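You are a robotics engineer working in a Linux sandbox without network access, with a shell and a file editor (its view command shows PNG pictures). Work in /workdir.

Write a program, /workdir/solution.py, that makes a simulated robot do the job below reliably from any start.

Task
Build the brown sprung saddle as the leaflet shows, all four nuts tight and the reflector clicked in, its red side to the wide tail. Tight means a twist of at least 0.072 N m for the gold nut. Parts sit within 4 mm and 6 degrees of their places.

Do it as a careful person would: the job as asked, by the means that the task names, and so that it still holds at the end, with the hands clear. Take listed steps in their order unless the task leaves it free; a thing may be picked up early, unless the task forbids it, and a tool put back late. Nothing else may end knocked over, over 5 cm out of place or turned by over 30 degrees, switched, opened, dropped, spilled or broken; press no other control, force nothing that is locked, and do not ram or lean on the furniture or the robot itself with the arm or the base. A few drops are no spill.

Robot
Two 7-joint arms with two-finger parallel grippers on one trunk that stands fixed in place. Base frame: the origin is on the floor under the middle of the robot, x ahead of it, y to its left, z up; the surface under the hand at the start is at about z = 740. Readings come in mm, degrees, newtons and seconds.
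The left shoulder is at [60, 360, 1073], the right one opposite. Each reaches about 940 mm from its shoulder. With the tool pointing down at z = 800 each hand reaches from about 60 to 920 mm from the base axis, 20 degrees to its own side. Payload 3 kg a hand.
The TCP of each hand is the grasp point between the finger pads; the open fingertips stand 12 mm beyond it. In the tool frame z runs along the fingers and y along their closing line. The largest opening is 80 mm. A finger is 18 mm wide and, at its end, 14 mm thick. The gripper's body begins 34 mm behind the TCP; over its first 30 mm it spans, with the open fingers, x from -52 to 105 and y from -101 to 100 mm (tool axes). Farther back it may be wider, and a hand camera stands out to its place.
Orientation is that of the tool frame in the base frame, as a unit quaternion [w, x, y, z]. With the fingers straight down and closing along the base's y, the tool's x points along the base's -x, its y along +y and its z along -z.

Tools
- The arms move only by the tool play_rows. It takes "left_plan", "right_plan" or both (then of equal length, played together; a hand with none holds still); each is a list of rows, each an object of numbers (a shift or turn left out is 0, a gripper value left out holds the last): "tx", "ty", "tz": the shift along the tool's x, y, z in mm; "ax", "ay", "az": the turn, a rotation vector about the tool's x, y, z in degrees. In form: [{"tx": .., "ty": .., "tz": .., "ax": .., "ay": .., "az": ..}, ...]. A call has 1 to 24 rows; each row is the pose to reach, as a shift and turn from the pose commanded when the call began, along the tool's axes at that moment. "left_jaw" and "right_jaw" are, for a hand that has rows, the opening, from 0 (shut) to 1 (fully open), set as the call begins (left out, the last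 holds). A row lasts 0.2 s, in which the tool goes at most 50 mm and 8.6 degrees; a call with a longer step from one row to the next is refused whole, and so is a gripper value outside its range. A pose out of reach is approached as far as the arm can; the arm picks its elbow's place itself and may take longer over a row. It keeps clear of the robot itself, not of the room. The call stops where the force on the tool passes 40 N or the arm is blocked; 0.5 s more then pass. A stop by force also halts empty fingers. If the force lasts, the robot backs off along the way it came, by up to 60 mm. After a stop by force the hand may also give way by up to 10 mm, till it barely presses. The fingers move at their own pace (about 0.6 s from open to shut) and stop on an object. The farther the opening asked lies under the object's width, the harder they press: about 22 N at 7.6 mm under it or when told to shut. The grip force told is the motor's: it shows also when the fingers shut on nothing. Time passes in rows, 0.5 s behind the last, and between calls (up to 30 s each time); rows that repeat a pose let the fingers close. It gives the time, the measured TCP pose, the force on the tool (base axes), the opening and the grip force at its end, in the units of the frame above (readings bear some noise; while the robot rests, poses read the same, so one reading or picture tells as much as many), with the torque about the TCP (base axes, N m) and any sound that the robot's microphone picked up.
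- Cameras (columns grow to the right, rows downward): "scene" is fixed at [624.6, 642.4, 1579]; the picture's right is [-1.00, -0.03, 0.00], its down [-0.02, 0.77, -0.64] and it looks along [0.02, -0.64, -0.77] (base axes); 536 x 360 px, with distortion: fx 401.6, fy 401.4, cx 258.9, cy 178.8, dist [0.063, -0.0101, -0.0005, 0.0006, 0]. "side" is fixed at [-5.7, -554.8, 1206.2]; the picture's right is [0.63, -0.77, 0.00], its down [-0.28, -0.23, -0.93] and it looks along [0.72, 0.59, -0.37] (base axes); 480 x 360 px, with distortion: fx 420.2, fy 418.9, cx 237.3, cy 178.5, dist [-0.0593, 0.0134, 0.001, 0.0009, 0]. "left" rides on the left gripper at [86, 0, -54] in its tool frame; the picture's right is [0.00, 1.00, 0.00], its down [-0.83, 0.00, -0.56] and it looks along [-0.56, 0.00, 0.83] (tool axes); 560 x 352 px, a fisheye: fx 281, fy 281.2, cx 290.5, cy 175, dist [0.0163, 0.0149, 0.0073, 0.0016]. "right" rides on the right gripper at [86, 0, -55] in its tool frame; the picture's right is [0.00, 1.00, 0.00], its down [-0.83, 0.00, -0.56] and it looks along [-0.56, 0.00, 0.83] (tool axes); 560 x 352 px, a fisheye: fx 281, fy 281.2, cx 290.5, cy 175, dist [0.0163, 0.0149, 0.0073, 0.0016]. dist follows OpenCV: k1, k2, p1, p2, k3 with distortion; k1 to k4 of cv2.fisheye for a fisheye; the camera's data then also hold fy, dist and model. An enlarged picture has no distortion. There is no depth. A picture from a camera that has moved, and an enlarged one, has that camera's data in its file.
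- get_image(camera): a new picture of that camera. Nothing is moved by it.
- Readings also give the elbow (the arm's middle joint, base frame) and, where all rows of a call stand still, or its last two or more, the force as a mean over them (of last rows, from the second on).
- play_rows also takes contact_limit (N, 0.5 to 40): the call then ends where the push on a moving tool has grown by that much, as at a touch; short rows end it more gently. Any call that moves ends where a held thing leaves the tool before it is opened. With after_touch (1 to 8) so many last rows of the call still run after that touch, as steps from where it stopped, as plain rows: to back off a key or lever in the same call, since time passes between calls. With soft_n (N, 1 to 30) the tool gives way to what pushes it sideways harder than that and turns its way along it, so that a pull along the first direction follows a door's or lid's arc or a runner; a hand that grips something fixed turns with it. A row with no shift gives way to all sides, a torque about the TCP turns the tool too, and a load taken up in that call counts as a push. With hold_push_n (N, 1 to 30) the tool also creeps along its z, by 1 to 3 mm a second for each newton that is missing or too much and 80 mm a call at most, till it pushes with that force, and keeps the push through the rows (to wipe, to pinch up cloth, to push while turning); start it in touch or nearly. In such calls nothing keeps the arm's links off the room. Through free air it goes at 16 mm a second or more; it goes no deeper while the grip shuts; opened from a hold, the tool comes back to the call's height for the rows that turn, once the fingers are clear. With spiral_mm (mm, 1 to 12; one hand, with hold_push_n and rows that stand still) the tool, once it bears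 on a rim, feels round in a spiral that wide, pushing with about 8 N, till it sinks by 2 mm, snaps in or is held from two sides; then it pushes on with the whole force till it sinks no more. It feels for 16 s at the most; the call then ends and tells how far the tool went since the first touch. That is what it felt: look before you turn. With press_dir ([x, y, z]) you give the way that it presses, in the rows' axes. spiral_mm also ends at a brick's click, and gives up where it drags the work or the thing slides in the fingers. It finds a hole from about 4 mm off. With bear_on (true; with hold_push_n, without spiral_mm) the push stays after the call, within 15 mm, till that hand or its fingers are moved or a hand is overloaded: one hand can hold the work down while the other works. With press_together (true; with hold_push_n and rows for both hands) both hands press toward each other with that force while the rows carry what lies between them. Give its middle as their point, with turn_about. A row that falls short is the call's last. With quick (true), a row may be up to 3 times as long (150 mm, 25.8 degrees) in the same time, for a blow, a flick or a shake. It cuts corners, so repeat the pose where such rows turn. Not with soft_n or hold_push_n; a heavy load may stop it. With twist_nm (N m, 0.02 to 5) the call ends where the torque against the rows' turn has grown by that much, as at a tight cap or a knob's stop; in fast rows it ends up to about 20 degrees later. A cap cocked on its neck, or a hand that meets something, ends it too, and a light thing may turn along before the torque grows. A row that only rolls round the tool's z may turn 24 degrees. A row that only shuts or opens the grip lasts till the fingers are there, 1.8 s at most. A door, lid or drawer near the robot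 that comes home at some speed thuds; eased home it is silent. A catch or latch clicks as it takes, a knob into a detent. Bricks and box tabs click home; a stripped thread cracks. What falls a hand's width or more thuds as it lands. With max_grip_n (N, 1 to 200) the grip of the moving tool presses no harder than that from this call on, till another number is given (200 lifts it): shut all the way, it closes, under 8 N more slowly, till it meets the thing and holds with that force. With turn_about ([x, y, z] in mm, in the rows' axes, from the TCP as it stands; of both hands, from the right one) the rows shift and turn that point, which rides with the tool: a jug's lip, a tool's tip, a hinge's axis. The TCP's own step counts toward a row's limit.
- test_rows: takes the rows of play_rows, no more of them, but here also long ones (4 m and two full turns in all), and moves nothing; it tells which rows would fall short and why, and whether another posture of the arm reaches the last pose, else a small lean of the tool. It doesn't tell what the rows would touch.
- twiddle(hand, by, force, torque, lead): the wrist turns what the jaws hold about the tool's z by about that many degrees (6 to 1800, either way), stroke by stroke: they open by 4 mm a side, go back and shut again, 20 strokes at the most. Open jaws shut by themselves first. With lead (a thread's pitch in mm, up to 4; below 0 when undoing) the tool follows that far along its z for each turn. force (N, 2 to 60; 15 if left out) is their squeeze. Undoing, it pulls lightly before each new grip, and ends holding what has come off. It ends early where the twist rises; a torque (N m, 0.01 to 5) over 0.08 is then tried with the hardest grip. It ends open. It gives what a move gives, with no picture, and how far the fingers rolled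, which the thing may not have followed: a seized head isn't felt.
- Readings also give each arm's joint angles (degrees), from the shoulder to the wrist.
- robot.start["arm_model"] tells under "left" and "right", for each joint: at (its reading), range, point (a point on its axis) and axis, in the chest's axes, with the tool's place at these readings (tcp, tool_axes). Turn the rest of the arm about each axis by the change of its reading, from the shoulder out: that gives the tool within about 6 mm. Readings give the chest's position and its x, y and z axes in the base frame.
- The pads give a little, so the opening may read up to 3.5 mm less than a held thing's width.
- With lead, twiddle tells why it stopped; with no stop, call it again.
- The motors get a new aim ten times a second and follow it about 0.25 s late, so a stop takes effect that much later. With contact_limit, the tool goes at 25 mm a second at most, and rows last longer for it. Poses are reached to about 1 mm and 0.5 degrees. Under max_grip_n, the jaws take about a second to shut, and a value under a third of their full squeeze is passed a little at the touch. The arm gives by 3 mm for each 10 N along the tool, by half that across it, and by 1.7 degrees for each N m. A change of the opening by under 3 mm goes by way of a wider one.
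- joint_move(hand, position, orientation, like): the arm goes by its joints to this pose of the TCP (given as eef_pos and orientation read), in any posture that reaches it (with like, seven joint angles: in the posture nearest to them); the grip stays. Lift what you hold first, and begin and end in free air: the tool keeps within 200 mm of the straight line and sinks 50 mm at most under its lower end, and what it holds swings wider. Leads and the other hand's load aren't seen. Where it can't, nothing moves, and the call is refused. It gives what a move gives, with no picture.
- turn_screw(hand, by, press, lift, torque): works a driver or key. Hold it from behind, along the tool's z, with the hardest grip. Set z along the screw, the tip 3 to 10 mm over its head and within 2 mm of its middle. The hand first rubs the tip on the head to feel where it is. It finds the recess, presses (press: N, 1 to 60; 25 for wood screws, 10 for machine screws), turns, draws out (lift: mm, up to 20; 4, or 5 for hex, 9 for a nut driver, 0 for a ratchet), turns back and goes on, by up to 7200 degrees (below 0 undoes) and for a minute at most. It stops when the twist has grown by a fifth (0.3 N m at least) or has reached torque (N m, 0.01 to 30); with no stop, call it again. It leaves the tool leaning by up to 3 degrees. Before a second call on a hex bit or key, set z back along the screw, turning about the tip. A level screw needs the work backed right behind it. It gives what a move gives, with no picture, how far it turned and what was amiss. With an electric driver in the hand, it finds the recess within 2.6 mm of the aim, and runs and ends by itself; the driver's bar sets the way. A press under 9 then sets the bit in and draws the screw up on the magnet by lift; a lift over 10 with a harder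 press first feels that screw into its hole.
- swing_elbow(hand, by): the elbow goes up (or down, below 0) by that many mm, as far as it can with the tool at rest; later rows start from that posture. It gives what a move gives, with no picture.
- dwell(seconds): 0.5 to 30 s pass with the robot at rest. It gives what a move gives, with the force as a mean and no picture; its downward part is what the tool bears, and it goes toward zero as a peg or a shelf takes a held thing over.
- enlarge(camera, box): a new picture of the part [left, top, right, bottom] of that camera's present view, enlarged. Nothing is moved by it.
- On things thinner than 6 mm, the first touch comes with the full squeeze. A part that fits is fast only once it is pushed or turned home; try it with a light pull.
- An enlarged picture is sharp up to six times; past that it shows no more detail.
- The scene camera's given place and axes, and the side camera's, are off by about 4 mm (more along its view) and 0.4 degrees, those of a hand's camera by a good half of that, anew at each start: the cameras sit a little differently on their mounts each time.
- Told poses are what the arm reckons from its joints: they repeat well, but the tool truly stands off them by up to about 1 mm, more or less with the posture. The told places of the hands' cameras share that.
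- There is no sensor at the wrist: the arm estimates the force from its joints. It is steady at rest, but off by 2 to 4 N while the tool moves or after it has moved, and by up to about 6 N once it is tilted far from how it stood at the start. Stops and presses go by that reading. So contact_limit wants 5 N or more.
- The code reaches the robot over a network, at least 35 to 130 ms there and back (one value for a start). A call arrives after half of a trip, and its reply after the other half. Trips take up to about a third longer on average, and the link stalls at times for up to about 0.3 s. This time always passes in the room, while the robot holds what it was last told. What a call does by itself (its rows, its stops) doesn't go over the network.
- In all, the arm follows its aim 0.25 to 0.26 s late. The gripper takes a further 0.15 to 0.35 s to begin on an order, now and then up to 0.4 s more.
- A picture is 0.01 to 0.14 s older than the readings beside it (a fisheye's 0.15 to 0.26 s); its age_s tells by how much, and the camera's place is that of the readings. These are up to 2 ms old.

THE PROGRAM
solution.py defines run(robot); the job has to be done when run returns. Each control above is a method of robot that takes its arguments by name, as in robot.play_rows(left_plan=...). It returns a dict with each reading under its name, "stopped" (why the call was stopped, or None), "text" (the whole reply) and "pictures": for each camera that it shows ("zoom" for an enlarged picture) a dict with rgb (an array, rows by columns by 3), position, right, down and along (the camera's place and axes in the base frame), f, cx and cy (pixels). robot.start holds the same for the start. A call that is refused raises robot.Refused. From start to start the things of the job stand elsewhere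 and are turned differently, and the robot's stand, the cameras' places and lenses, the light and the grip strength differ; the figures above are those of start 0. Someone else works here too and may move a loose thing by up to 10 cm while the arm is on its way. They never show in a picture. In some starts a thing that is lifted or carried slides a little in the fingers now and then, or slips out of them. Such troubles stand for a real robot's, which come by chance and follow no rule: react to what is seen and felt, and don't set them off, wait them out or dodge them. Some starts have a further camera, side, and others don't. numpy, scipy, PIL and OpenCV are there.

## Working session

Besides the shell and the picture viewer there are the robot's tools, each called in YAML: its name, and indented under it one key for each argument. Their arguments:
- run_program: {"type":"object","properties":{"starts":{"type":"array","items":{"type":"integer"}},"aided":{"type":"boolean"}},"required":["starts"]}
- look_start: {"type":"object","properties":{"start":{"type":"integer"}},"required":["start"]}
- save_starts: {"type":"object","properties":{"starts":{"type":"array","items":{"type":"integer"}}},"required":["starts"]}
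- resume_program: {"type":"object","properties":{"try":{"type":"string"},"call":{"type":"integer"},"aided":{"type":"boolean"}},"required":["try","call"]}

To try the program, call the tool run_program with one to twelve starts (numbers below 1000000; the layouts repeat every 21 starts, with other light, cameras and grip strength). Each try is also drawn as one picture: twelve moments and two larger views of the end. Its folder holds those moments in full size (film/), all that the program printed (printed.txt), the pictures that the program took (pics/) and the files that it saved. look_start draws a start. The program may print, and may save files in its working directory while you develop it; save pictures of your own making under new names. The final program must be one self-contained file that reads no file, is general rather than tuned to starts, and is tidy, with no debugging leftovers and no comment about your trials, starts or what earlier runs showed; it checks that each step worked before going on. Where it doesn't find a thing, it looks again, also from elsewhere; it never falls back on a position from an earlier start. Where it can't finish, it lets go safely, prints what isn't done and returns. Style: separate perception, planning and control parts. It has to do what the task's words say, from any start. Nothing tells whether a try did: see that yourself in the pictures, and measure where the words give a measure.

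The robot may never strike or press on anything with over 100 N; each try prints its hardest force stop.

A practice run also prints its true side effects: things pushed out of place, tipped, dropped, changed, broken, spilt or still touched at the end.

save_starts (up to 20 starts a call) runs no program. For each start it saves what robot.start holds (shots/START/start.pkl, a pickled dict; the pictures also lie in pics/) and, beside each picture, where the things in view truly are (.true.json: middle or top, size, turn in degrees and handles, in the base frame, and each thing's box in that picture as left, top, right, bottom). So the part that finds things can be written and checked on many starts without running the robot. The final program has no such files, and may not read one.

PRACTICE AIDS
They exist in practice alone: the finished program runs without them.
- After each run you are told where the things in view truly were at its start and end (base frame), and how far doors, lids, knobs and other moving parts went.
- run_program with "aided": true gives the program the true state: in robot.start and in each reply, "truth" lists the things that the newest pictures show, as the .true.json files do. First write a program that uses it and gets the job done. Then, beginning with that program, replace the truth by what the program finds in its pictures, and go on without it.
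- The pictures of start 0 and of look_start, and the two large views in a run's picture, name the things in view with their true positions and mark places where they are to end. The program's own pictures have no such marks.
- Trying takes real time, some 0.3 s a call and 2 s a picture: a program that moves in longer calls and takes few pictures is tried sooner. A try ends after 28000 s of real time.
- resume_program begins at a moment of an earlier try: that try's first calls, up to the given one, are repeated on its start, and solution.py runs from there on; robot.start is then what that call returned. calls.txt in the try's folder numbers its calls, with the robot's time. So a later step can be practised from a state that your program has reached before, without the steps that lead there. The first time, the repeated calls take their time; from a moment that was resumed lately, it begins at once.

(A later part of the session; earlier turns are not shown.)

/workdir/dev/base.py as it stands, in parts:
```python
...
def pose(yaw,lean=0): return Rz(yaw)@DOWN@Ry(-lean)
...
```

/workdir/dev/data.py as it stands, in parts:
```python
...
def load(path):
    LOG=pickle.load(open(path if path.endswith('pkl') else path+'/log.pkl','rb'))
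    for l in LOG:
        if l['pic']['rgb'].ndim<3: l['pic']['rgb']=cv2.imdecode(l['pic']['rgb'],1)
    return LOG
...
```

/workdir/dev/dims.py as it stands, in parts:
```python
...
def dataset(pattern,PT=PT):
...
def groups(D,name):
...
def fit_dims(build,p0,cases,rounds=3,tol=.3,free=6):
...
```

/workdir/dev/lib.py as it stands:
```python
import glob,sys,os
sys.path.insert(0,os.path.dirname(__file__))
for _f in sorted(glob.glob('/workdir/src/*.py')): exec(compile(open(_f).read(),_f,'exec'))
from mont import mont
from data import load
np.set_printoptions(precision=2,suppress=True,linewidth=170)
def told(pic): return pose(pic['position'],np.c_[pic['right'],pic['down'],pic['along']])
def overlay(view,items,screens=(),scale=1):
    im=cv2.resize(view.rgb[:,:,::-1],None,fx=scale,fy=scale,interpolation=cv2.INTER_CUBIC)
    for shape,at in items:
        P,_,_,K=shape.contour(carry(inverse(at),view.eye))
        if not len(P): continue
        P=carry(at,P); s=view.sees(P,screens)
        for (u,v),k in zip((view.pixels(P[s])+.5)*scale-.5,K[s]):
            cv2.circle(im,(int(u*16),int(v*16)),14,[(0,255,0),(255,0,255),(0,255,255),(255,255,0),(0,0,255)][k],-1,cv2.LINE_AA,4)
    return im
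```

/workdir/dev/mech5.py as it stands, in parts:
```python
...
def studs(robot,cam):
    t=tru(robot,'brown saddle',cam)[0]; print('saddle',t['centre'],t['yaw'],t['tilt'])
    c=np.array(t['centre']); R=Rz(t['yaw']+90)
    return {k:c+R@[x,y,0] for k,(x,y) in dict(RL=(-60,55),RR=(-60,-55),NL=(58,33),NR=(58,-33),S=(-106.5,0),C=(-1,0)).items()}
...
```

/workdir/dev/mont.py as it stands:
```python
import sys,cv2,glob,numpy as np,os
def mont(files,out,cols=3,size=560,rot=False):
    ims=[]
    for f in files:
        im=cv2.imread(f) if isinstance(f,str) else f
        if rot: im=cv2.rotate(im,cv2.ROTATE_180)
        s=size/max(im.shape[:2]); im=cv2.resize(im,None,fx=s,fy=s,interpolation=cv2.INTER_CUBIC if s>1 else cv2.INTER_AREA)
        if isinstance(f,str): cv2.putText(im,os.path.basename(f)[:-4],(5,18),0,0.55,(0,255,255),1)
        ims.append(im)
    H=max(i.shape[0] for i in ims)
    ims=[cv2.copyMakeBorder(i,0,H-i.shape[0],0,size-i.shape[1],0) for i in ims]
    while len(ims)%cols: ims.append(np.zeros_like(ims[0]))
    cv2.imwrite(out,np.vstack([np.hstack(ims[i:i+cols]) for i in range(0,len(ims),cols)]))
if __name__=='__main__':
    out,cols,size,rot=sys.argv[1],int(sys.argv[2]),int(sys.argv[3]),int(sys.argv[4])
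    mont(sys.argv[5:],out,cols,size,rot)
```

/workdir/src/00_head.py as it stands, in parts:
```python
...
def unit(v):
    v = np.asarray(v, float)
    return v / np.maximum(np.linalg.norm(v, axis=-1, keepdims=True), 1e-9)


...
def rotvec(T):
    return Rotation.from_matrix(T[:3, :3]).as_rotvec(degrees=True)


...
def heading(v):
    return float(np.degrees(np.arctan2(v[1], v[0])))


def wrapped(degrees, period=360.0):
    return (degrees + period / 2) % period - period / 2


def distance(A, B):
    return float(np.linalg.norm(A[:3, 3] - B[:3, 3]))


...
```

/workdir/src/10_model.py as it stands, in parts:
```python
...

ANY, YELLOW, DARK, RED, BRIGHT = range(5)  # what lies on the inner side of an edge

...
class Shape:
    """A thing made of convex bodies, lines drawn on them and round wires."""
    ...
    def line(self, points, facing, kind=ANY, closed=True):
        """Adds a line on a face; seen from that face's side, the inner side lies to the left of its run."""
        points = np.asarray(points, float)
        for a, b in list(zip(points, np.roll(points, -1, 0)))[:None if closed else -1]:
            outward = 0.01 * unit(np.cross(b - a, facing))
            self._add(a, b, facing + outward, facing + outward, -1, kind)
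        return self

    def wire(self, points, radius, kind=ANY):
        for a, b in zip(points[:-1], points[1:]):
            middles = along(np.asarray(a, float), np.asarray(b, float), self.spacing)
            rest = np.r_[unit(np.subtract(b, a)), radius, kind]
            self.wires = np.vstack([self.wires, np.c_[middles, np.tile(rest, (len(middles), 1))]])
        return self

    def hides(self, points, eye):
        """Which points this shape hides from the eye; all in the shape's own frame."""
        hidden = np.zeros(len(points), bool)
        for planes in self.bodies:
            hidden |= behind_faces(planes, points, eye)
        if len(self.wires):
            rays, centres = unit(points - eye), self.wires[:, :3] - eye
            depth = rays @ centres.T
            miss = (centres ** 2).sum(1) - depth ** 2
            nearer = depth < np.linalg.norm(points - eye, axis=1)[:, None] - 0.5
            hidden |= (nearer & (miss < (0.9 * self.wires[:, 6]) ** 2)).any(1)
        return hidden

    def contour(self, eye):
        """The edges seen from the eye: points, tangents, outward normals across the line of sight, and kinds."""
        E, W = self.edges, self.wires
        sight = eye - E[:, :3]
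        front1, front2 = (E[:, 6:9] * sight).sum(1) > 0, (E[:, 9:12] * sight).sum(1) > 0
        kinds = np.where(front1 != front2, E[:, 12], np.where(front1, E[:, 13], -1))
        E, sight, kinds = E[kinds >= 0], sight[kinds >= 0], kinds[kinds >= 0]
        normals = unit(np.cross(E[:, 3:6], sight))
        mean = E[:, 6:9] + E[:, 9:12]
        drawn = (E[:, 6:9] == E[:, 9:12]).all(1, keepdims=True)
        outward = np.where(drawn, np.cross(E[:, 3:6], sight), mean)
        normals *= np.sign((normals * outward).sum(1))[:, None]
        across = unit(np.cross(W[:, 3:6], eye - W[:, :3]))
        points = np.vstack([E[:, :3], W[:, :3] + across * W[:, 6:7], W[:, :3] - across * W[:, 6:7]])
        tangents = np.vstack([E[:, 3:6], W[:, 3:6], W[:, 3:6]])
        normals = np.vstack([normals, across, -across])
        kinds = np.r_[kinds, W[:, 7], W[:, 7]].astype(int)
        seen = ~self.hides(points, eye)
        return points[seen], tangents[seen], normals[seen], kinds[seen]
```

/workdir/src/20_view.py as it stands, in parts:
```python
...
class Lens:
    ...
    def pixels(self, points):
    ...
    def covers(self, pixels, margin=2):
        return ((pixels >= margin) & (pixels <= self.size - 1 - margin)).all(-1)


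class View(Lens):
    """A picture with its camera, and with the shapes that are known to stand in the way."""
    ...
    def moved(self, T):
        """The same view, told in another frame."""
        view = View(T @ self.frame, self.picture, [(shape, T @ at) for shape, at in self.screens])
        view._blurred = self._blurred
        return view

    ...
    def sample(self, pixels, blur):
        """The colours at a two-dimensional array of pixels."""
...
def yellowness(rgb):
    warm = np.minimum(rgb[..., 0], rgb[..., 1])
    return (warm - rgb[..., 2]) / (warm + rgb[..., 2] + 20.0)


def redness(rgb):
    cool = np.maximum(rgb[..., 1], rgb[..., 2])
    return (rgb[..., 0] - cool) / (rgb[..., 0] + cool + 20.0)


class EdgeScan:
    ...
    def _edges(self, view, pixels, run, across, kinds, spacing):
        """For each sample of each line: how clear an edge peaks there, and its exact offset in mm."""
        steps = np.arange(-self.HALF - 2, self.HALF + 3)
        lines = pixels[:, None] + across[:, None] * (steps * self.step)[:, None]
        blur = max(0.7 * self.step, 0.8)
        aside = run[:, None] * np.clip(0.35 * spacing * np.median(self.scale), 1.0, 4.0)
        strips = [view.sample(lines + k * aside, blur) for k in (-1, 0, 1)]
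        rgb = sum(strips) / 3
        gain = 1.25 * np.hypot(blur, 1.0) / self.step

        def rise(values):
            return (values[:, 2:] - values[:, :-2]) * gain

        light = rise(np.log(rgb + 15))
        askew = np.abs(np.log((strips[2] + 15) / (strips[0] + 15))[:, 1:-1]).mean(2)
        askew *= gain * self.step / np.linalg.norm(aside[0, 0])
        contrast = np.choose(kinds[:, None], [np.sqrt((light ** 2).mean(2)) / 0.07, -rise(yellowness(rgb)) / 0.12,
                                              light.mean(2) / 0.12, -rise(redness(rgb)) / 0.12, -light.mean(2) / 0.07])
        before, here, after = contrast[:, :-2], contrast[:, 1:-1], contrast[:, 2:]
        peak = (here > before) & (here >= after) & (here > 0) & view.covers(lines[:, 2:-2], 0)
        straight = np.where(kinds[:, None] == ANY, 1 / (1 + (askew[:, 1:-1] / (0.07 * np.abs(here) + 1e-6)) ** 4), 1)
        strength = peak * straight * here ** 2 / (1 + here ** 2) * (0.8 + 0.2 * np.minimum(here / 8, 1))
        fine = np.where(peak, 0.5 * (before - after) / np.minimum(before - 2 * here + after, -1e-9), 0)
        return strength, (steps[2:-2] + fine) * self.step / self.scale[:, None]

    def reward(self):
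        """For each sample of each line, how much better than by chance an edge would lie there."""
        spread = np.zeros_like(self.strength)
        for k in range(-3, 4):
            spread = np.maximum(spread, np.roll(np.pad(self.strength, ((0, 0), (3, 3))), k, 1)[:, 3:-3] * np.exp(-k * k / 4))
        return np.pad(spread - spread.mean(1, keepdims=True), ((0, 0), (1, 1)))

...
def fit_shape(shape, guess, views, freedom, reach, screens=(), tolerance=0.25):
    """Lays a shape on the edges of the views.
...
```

View /workdir/view/a.png

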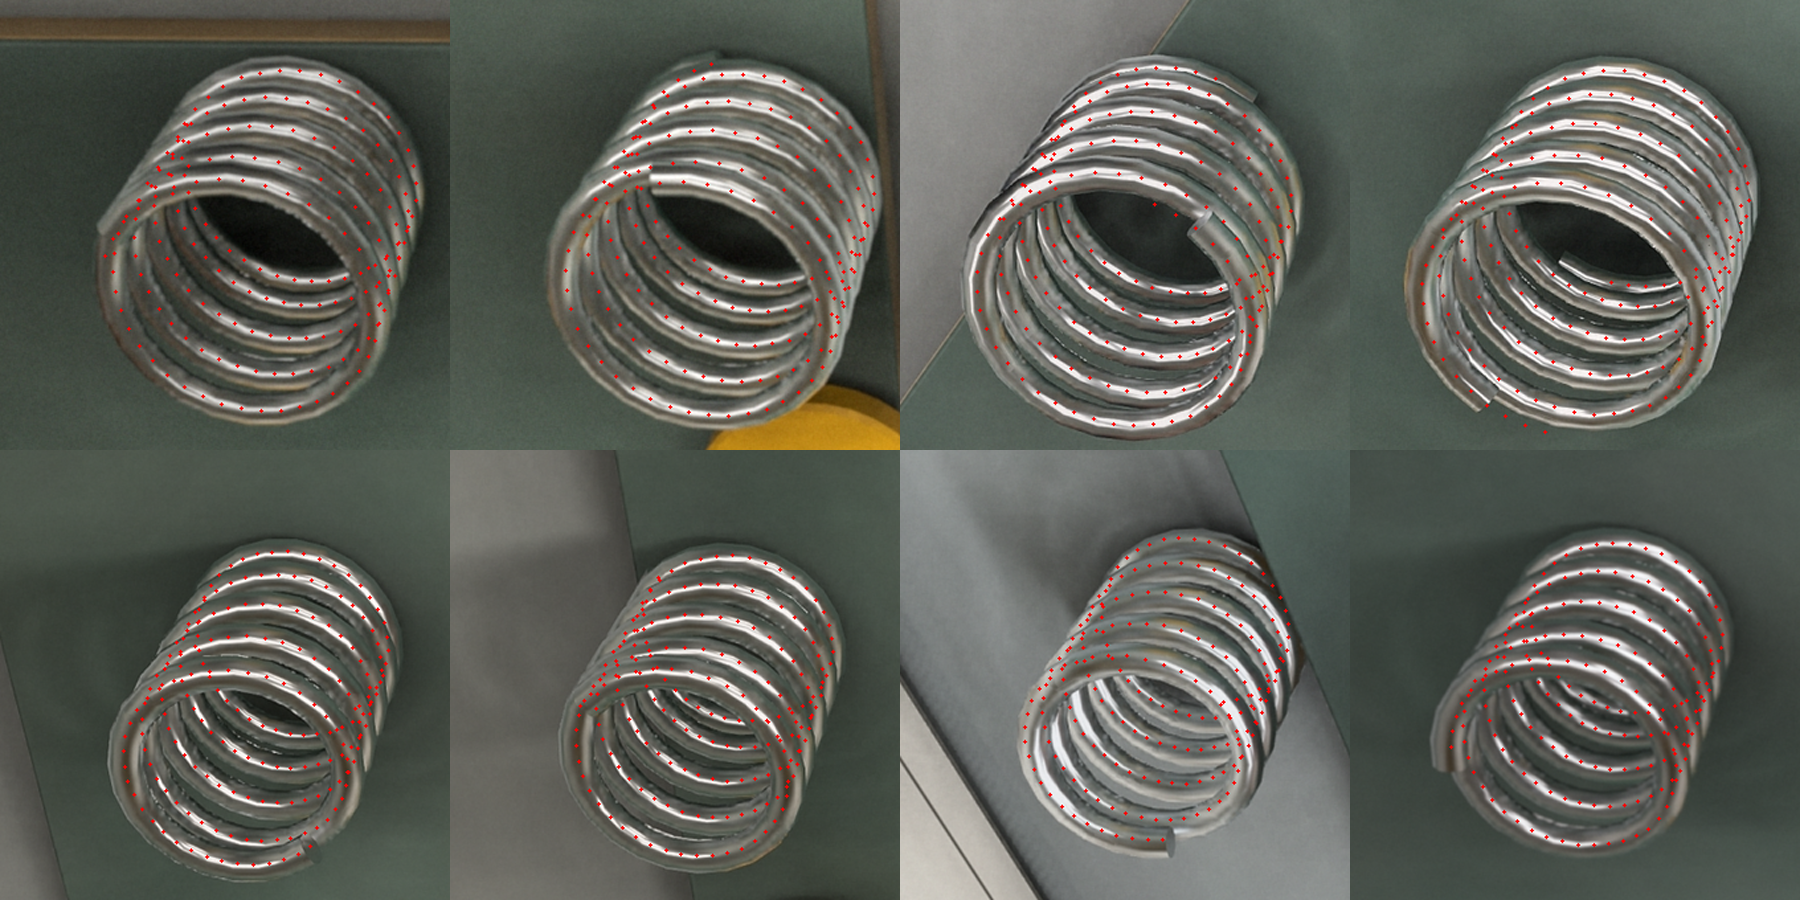

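```bash
cd /workdir && python3 - <<'E'
import re
p='src/10_model.py'; s=open(p).read()
s=s.replace("ANY, YELLOW, DARK, RED, BRIGHT = range(5)  # what lies on the inner side of an edge","ANY, YELLOW, DARK, RED, BRIGHT, GLINT = range(6)  # what lies on the inner side of an edge; GLINT is a shine along a wire")
old=s[s.index("        across = unit(np.cross(W[:, 3:6], eye - W[:, :3]))"):s.index("        seen = ~self.hides(points, eye)")]
new='''        W = np.vstack([W, W[W[:, 7] != GLINT] * [1, 1, 1, -1, -1, -1, 1, 1]])
        across = unit(np.cross(W[:, 3:6], eye - W[:, :3]))
        points = np.vstack([E[:, :3], W[:, :3] + across * W[:, 6:7] * (W[:, 7:] != GLINT)])
        tangents, normals = np.vstack([E[:, 3:6], W[:, 3:6]]), np.vstack([normals, across])
        kinds = np.r_[kinds, W[:, 7]].astype(int)
'''
s=s.replace(old,new)
s=s.replace("nearer = depth < np.linalg.norm(points - eye, axis=1)[:, None] - 0.5","nearer = depth < np.linalg.norm(points - eye, axis=1)[:, None] - self.wires[:, 6]")
open(p,'w').write(s)
p='src/20_view.py'; s=open(p).read()
s=s.replace('''        contrast = np.choose(kinds[:, None], [np.sqrt((light ** 2).mean(2)) / 0.07, -rise(yellowness(rgb)) / 0.12,
                                              light.mean(2) / 0.12, -rise(redness(rgb)) / 0.12, -light.mean(2) / 0.07])
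''','''        contrast = np.choose(kinds[:, None], [np.sqrt((light ** 2).mean(2)) / 0.07, -rise(yellowness(rgb)) / 0.12,
                                              light.mean(2) / 0.12, -rise(redness(rgb)) / 0.12, -light.mean(2) / 0.07,
                                              self._shine(view, lines[:, 1:-1]) / 0.1 if GLINT in kinds else 0])
''')
s=s.replace('''    def reward(self):''','''    def _shine(self, view, lines):
        """How much brighter than its surroundings a strip as wide as a spring's wire is."""
        scale = np.median(self.scale)
        fine, coarse = (np.log(view.sample(lines, max(k * scale, 0.3 * k)).mean(2) + 15) for k in (0.9, 2.3))
        return fine - coarse

    def reward(self):''')
open(p,'w').write(s)
E
sed -i 's/(255,255,0),(0,0,255)\]/(255,255,0),(0,0,255),(0,0,255)]/' dev/lib.py
cat > dev/spr.py <<'E'
import sys; sys.path.insert(0,'dev')
from dims import *
import pickle,time
D=dataset('runs/007*')
def helix(R,knee,zk,top,n=100):
    t=np.linspace(-2.5,2.5,n+1); a=2*np.pi*(t+2.5)
    return np.c_[R*np.cos(a),R*np.sin(a),np.interp(t,[-2.5,-knee,knee,2.5],[-top,-zk,zk,top])]
def spring(R,r,knee,zk,top,kind=ANY): return Shape(2.5).wire(helix(R,knee/10,zk,top),r,kind)
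ims=[]
for name,R in (('wide',19),('slim',14.7)):
  cases=[];TT=[]
  p0=[R,2.3,17.5,18.4,21.5]
  for ls,t in groups(D,name):
    if t['tilt']: continue
    V=[l['view'] for l in ls]; c=np.array(t['centre']); t0=time.time()
    r=fit_shape(spring(*p0),pose(c,(0,0,t['yaw'])),V,[1,1,1,.3,.3,1],2)
    print(name,round(r.support,2),r.at[:3,3]-c)
    cases.append((V,r.at)); TT.append(t)
  p,ats=fit_dims(spring,p0,cases,3,tol=.4)
  for (V,_),a in list(zip(cases,ats))[:4]: ims.append(overlay(V[0],[(spring(*p),a)],scale=1.5)[165:675,165:675])
  rng=np.random.default_rng(0)
  for (V,_),a,t in zip(cases,ats,TT):
    c=np.array(t['centre']); g=c+rng.normal(size=3)*[4,4,1]; t0=time.time()
    rs=[fit_shape(spring(*p,GLINT),pose(g,(0,0,t['yaw']+ph+20)),V,[5,5,2,.5,.5,40],12,tolerance=.6) for ph in range(0,360,60)]
    r=max(rs,key=lambda r:r.support)
    print(name,[round(r.support,2) for r in rs],a[:3,3]-c,r.at[:3,3]-c,round(wrapped(heading(r.at[:3,0])-t['yaw'])),round(time.time()-t0,1))
mont(ims,'view/a.png',4,450)
E
python3 dev/spr.py | tail -28
```

```text
wide 0.58 [ 0.26 -0.3  -0.4 ]
wide 0.59 [-0.28  0.1  -0.62]
wide 0.66 [ 0.55 -1.35 -1.11]
wide 0.64 [0.12 0.32 0.07]
wide 0.63 [-0.2   0.57 -0.69]
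wide 0.62 [-0.48  0.13 -0.19]
dims [18.94  2.28 17.42 18.42 21.43] rms 0.174
dims [18.9   2.26 17.35 18.39 21.42] rms 0.169
dims [18.87  2.24 17.32 18.38 21.43] rms 0.168
wide [0.39, 0.36, 0.26, 0.28, 0.34, 0.38] [ 0.13 -0.28 -0.23] [-0.07  0.37 -0.22] 15 0.6
wide [0.36, 0.33, 0.29, 0.29, 0.32, 0.35] [-0.48  0.02 -0.27] [-0.33  0.51  0.05] 11 0.6
wide [0.3, 0.28, 0.22, 0.38, 0.43, 0.38] [ 0.57 -1.37 -1.18] [-0.05 -0.58 -1.66] -66 0.6
wide [0.26, 0.24, 0.22, 0.21, 0.24, 0.26] [0.02 0.34 0.23] [-0.14  0.66  0.07] -30 0.6
wide [0.31, 0.28, 0.28, 0.23, 0.26, 0.3] [-0.24  0.59 -0.51] [-0.    0.7  -0.32] 10 0.6
wide [0.27, 0.24, 0.2, 0.2, 0.23, 0.27] [-0.62  0.19  0.04] [-0.24  0.52  0.17] 16 0.6
slim 0.64 [0.85 1.2  0.05]
slim 0.59 [0.54 0.49 0.69]
slim 0.64 [ 1.77  1.   -0.21]
slim 0.56 [0.47 0.13 0.22]
slim 0.54 [0.1  0.06 0.93]
dims [14.66  2.28 17.52 18.52 21.45] rms 0.167
dims [14.62  2.26 17.46 18.58 21.47] rms 0.165
dims [14.61  2.25 17.36 18.53 21.45] rms 0.162
slim [0.29, 0.27, 0.23, 0.23, 0.25, 0.29] [0.85 1.19 0.07] [0.72 1.28 0.81] 16 0.5
slim [0.26, 0.24, 0.2, 0.21, 0.23, 0.26] [0.5  0.53 0.76] [0.53 0.57 0.86] 11 0.6
slim [0.24, 0.22, 0.2, 0.19, 0.22, 0.24] [ 2.03  1.28 -0.78] [ 2.11  0.4  -0.85] -33 0.4
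slim [0.31, 0.28, 0.24, 0.24, 0.28, 0.31] [0.35 0.1  0.35] [0.11 0.12 0.  ] -31 0.5
slim [0.28, 0.25, 0.22, 0.23, 0.27, 0.29] [-0.    0.05  1.12] [0.55 0.33 0.01] -11 0.6
```

View /workdir/view/a.png

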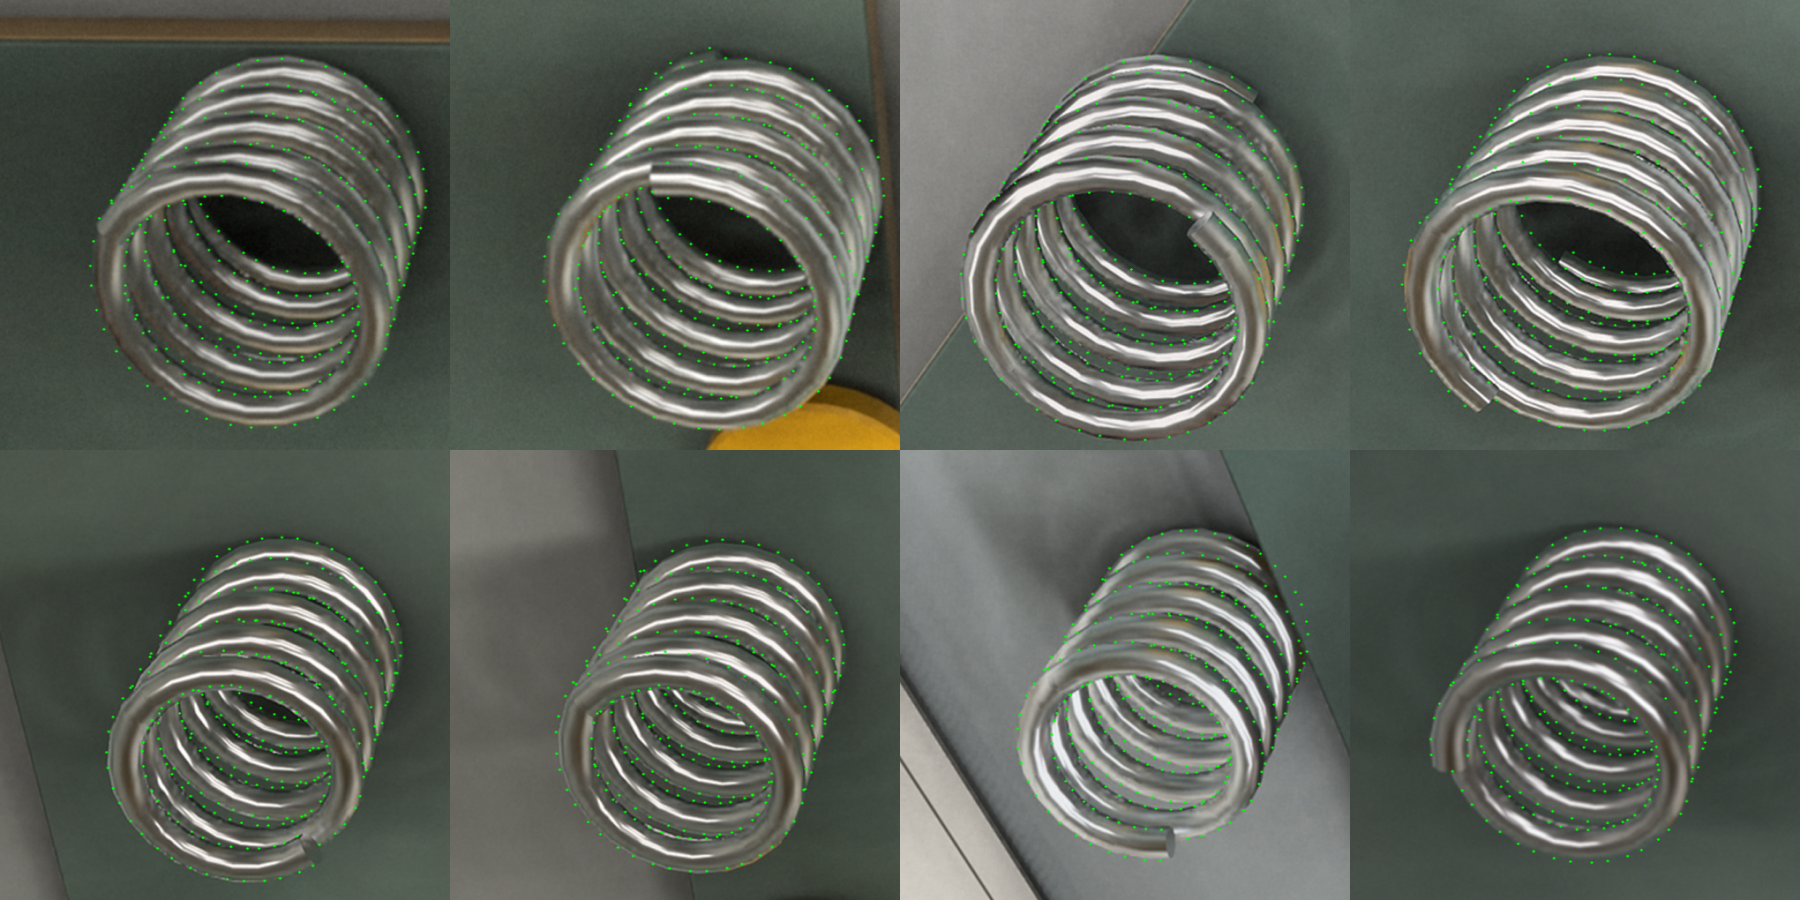

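```bash
cd /workdir && cat > dev/leaf.py <<'E'
import sys; sys.path.insert(0,'dev')
from dims import *
import json,time
def leaflet(hw,L,slope,z0):
    d=np.array([np.cos(np.radians(slope)),0,np.sin(np.radians(slope))]); n=np.array([-d[2],0,d[0]])
    c=[np.array([0,y,z0])+d*l for y,l in ((hw,0),(-hw,0),(-hw,L),(hw,L))]
    return Shape(12).line(c,n,BRIGHT)
def start(s):
    S=pickle.load(open(f'shots/{s}/start.pkl','rb'))
    T=json.load(open(f'shots/{s}/pics/000_scene.true.json'))['things']
    c=np.array([t['centre'] for t in T if 'board' in t['name']][0]); c[2]=740
    return {k:View(told(p),p) for k,p in S['pictures'].items()},c
if __name__=='__main__':
  ims=[];cases=[]
  p0=[208,300,60,7]
  for s in range(20):
    V,c=start(s); V=[V[k] for k in ('scene','side') if k in V]; t0=time.time()
    rs=[fit_shape(leaflet(*p0),pose(c+[x,y,0],(0,0,a)),V,[25,30,2,.3,.3,7],60,tolerance=2) for x in (220,280) for y in (-60,0,60) for a in (-10,10)]
    r=max(rs,key=lambda r:r.support); print(s,r.at[:3,3]-c,rotvec(r.at)[2].round(1),round(r.support,2),sum(distance(q.at,r.at)<8 for q in rs),round(time.time()-t0,1))
    cases.append((V,r.at))
    ims.append(overlay(V[0],[(leaflet(*p0),r.at)]))
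  mont(ims[:12],'view/a.png',4,480)
  best=np.array(p0,float)
  def sc(p): return np.mean([fit_shape(leaflet(*p),a,V,[8,8,3,.4,.4,2],15,tolerance=1.5).support for V,a in cases])
  b=sc(best)
  for it in range(3):
    for k,st in enumerate((3,5,2,4)):
      for sg in (1,-1):
        q=best.copy(); q[k]+=sg*st; v=sc(q)
        if v>b: b,best=v,q
    print(best,b)
E
python3 dev/leaf.py
```

```text
0 [254.93  18.76   3.56] -11.4 0.59 8 1.0Traceback (most recent call last):
  File "/workdir/dev/leaf.py", line 17, in <module>
    V,c=start(s); V=[V[k] for k in ('scene','side') if k in V]; t0=time.time()
        ~~~~~^^^
  File "/workdir/dev/leaf.py", line 11, in start
    c=np.array([t['centre'] for t in T if 'board' in t['name']][0]); c[2]=740
               ~~~~~~~~~~~~~~~~~~~~~~~~~~~~~~~~~~~~~~~~~~~~~~~~^^^
IndexError: list index out of range
```

View /workdir/view/a.png

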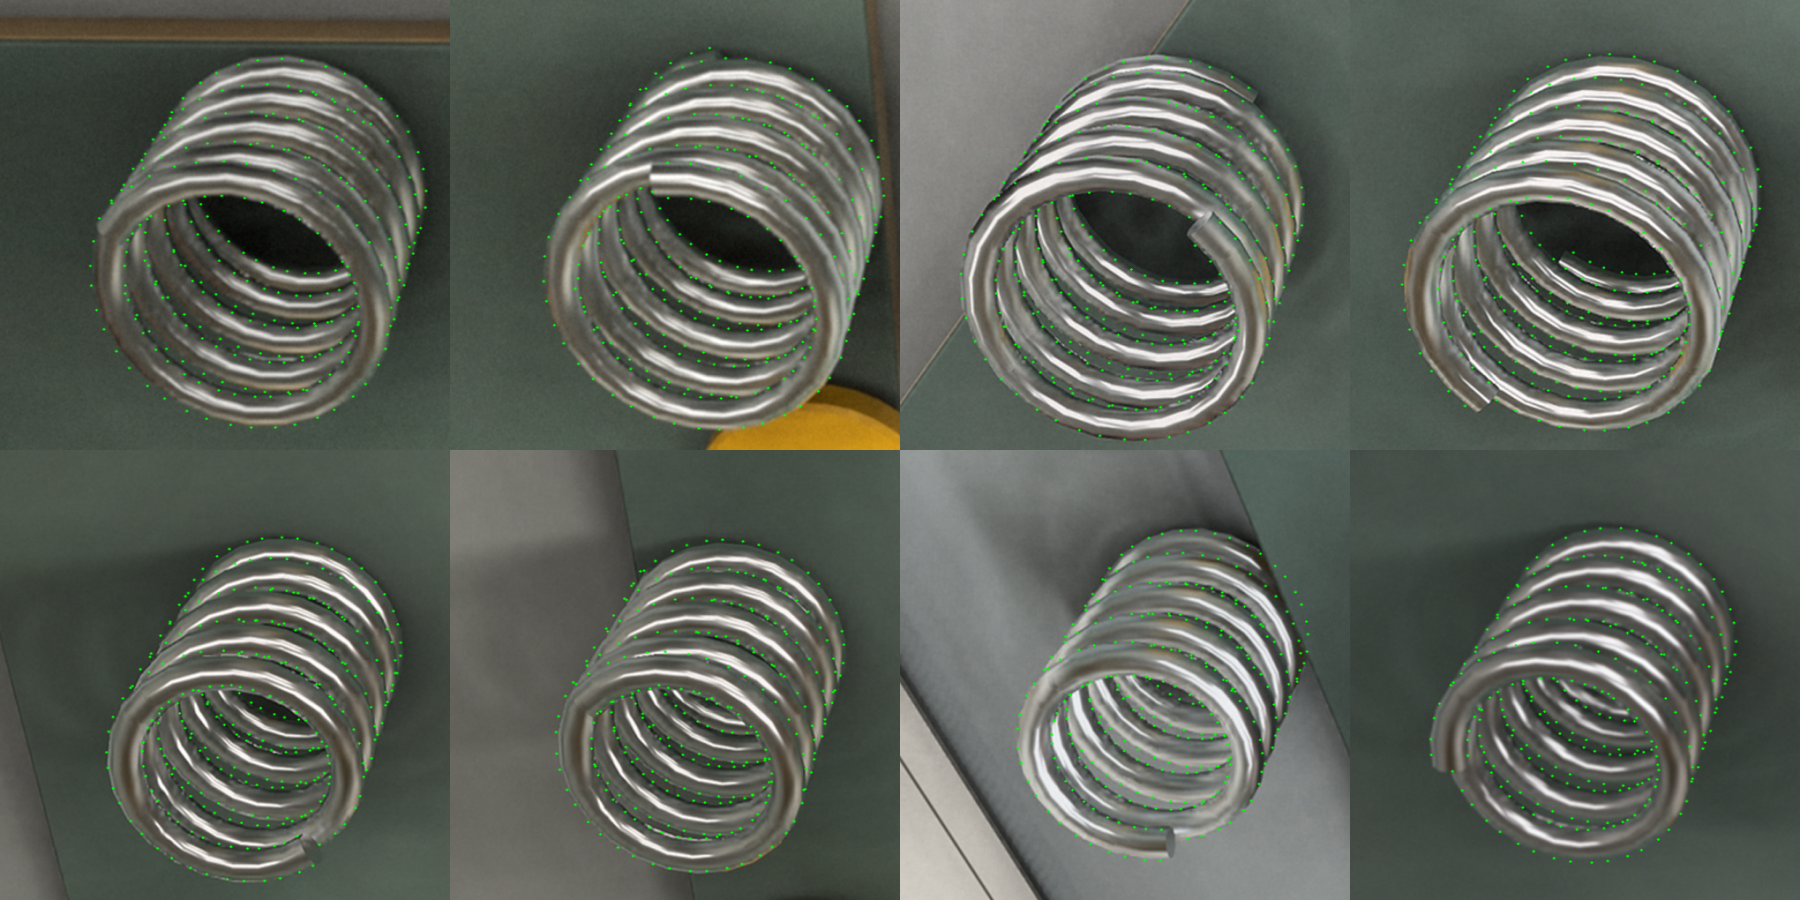

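```bash
cd /workdir && sed -i "s/if 'board' in t\['name'\]/if 'saddle' in t['name']/" dev/leaf.py && python3 dev/leaf.py
```

```text
0 [254.93  18.76   3.56] -11.4 0.59 8 0.7
1 [246.64  43.72  -4.37] -7.6 0.64 8 0.6
2 [240.    68.12  -2.75] -1.8 0.59 8 0.5
3 [235.3   49.65   1.97] 8.8 0.78 7 0.5
4 [259.95  32.31   1.55] 15.2 0.61 7 0.5
5 [220.3   15.27   3.41] -1.6 0.66 8 0.7
6 [252.05  92.69   1.57] -12.8 0.62 4 0.7
7 [202.77  86.16   4.2 ] 5.8 0.8 5 0.8
8 [245.62  38.45  -0.43] 2.6 0.65 9 0.8
9 [232.31  38.     0.99] -10.6 0.63 11 0.7
10 [267.78  71.03   0.11] -1.3 0.55 4 0.6
11 [249.39  70.11  -0.66] 7.1 0.85 7 0.7
12 [268.72   2.1   -3.22] 4.9 0.69 11 0.8
13 [239.92 131.75  -0.95] 4.7 0.68 3 0.7
14 [233.54  90.01   2.04] 0.1 0.59 5 0.7
15 [217.29   2.44   5.13] 2.6 0.68 9 0.7
16 [209.31  20.33   0.29] -1.4 0.59 8 0.7
17 [197.68  64.22   4.83] -1.8 0.61 6 0.6
18 [247.07  47.47  -4.76] -3.8 0.72 7 0.6
19 [245.23  89.6   -3.17] 6.4 0.68 4 0.7
[211. 300.  60.  11.] 0.7060868401250902
[211. 300.  60.  11.] 0.7060868401250902
[211. 300.  60.  11.] 0.7060868401250902
```

View /workdir/view/a.png

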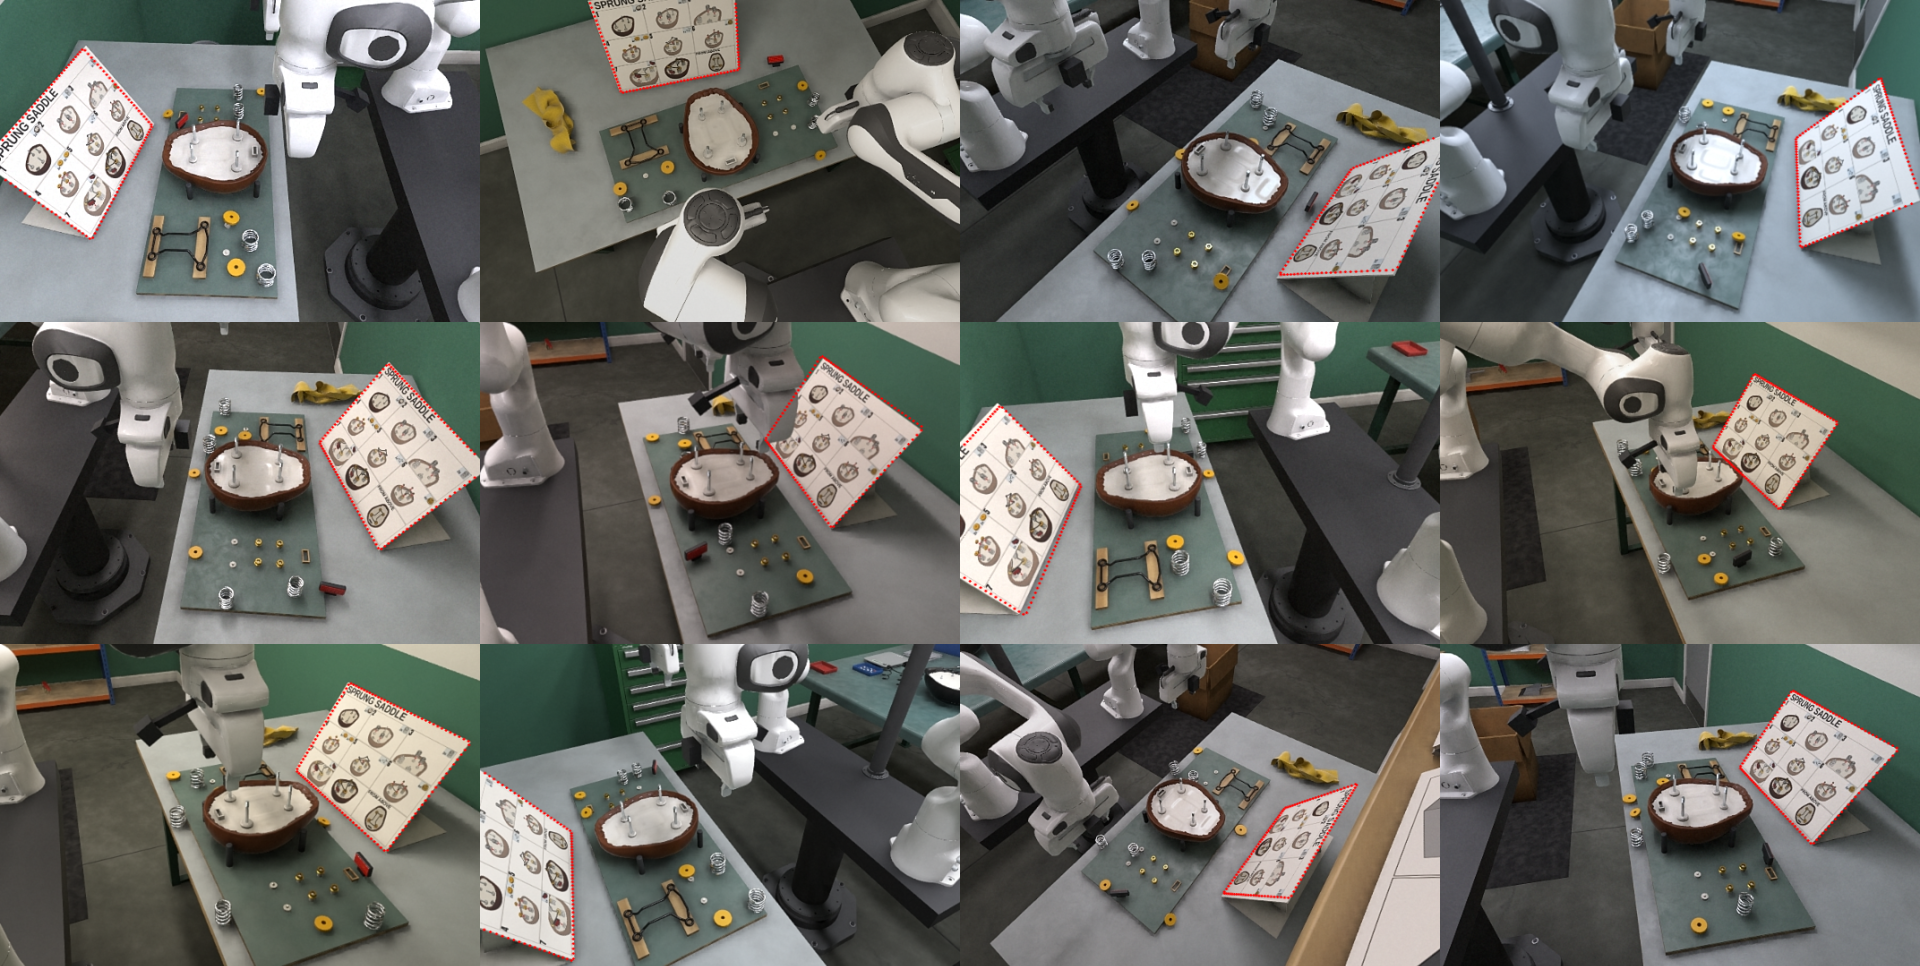

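```bash
cd /workdir && cat > dev/fix.py <<'E'
import sys; sys.path.insert(0,'dev')
from dims import *
D=dataset('runs/007*')
C={}
for l in D:
    for t in l['truth'] or []:
        if t['name']=='brown saddle': C[l['run']]=np.array(t['centre'][:2]+[830.])
VS=[l['view'].moved(pose(-C[l['run']])) for l in D]
def carve(lo,hi,f,res=1.):
    g=np.stack(np.meshgrid(*[np.arange(a,b+.1,res) for a,b in zip(lo,hi)],indexing='ij'),-1); P=g.reshape(-1,3)
    acc=[]
    for v in VS:
        px=v.pixels(P); ok=v.covers(px)&((P-v.eye)@v.frame[:3,2]>30)
        if ok.mean()<.9: continue
        c=cv2.remap(v.rgb,px.reshape(g.shape[0],-1,2).astype(np.float32),None,cv2.INTER_LINEAR).reshape(g.shape[:3]+(3,))
        acc.append(c)
    return f(np.array(acc))
ims=[]
for z in (-16,-70,-78):
    im=carve((-200,-370,z),(220,370,z),lambda a:a,1.) if 0 else None
    X,Y=np.meshgrid(np.arange(200,-200,-1.),np.arange(370,-370,-1.),indexing='ij'); P=np.c_[X.ravel(),Y.ravel(),np.full(X.size,z)]
    A=[]
    for v,l in zip(VS,D):
        if not l['tag'].startswith('survey'): continue
        px=v.pixels(P); ok=v.covers(px)&((P-v.eye)@v.frame[:3,2]>30)
        if v.model=='fisheye': ok&=px[:,1]<235
        c=cv2.remap(v.rgb,px.reshape(X.shape+(2,)).astype(np.float32),None,cv2.INTER_LINEAR).astype(np.float32); c[~ok.reshape(X.shape)]=np.nan; A.append(c)
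    im=np.nan_to_num(np.nanpercentile(np.array(A)[:,::1],70,axis=0) if 0 else np.nanmean(A,0)).astype(np.uint8)[:,:,::-1].copy()
    im=cv2.resize(cv2.convertScaleAbs(im,alpha=1.5),None,fx=2,fy=2)
    for x in range(-200,200,50): cv2.line(im,(0,(200-x)*2),(12,(200-x)*2),(0,255,255)); cv2.putText(im,str(x),(14,(200-x)*2+4),0,.4,(0,255,255))
    for y in range(-350,370,50): cv2.line(im,((370-y)*2,0),((370-y)*2,12),(0,255,255)); cv2.putText(im,str(y),((370-y)*2-10,24),0,.4,(0,255,255))
    ims.append(im)
cv2.imwrite('view/a.png',np.vstack(ims[:2]))
E
python3 dev/fix.py 2>&1 | tail -1
```

```text
runs/007_start2 right [-3.12 -0.2   4.81] [ 0.17  0.09 -0.11]
```

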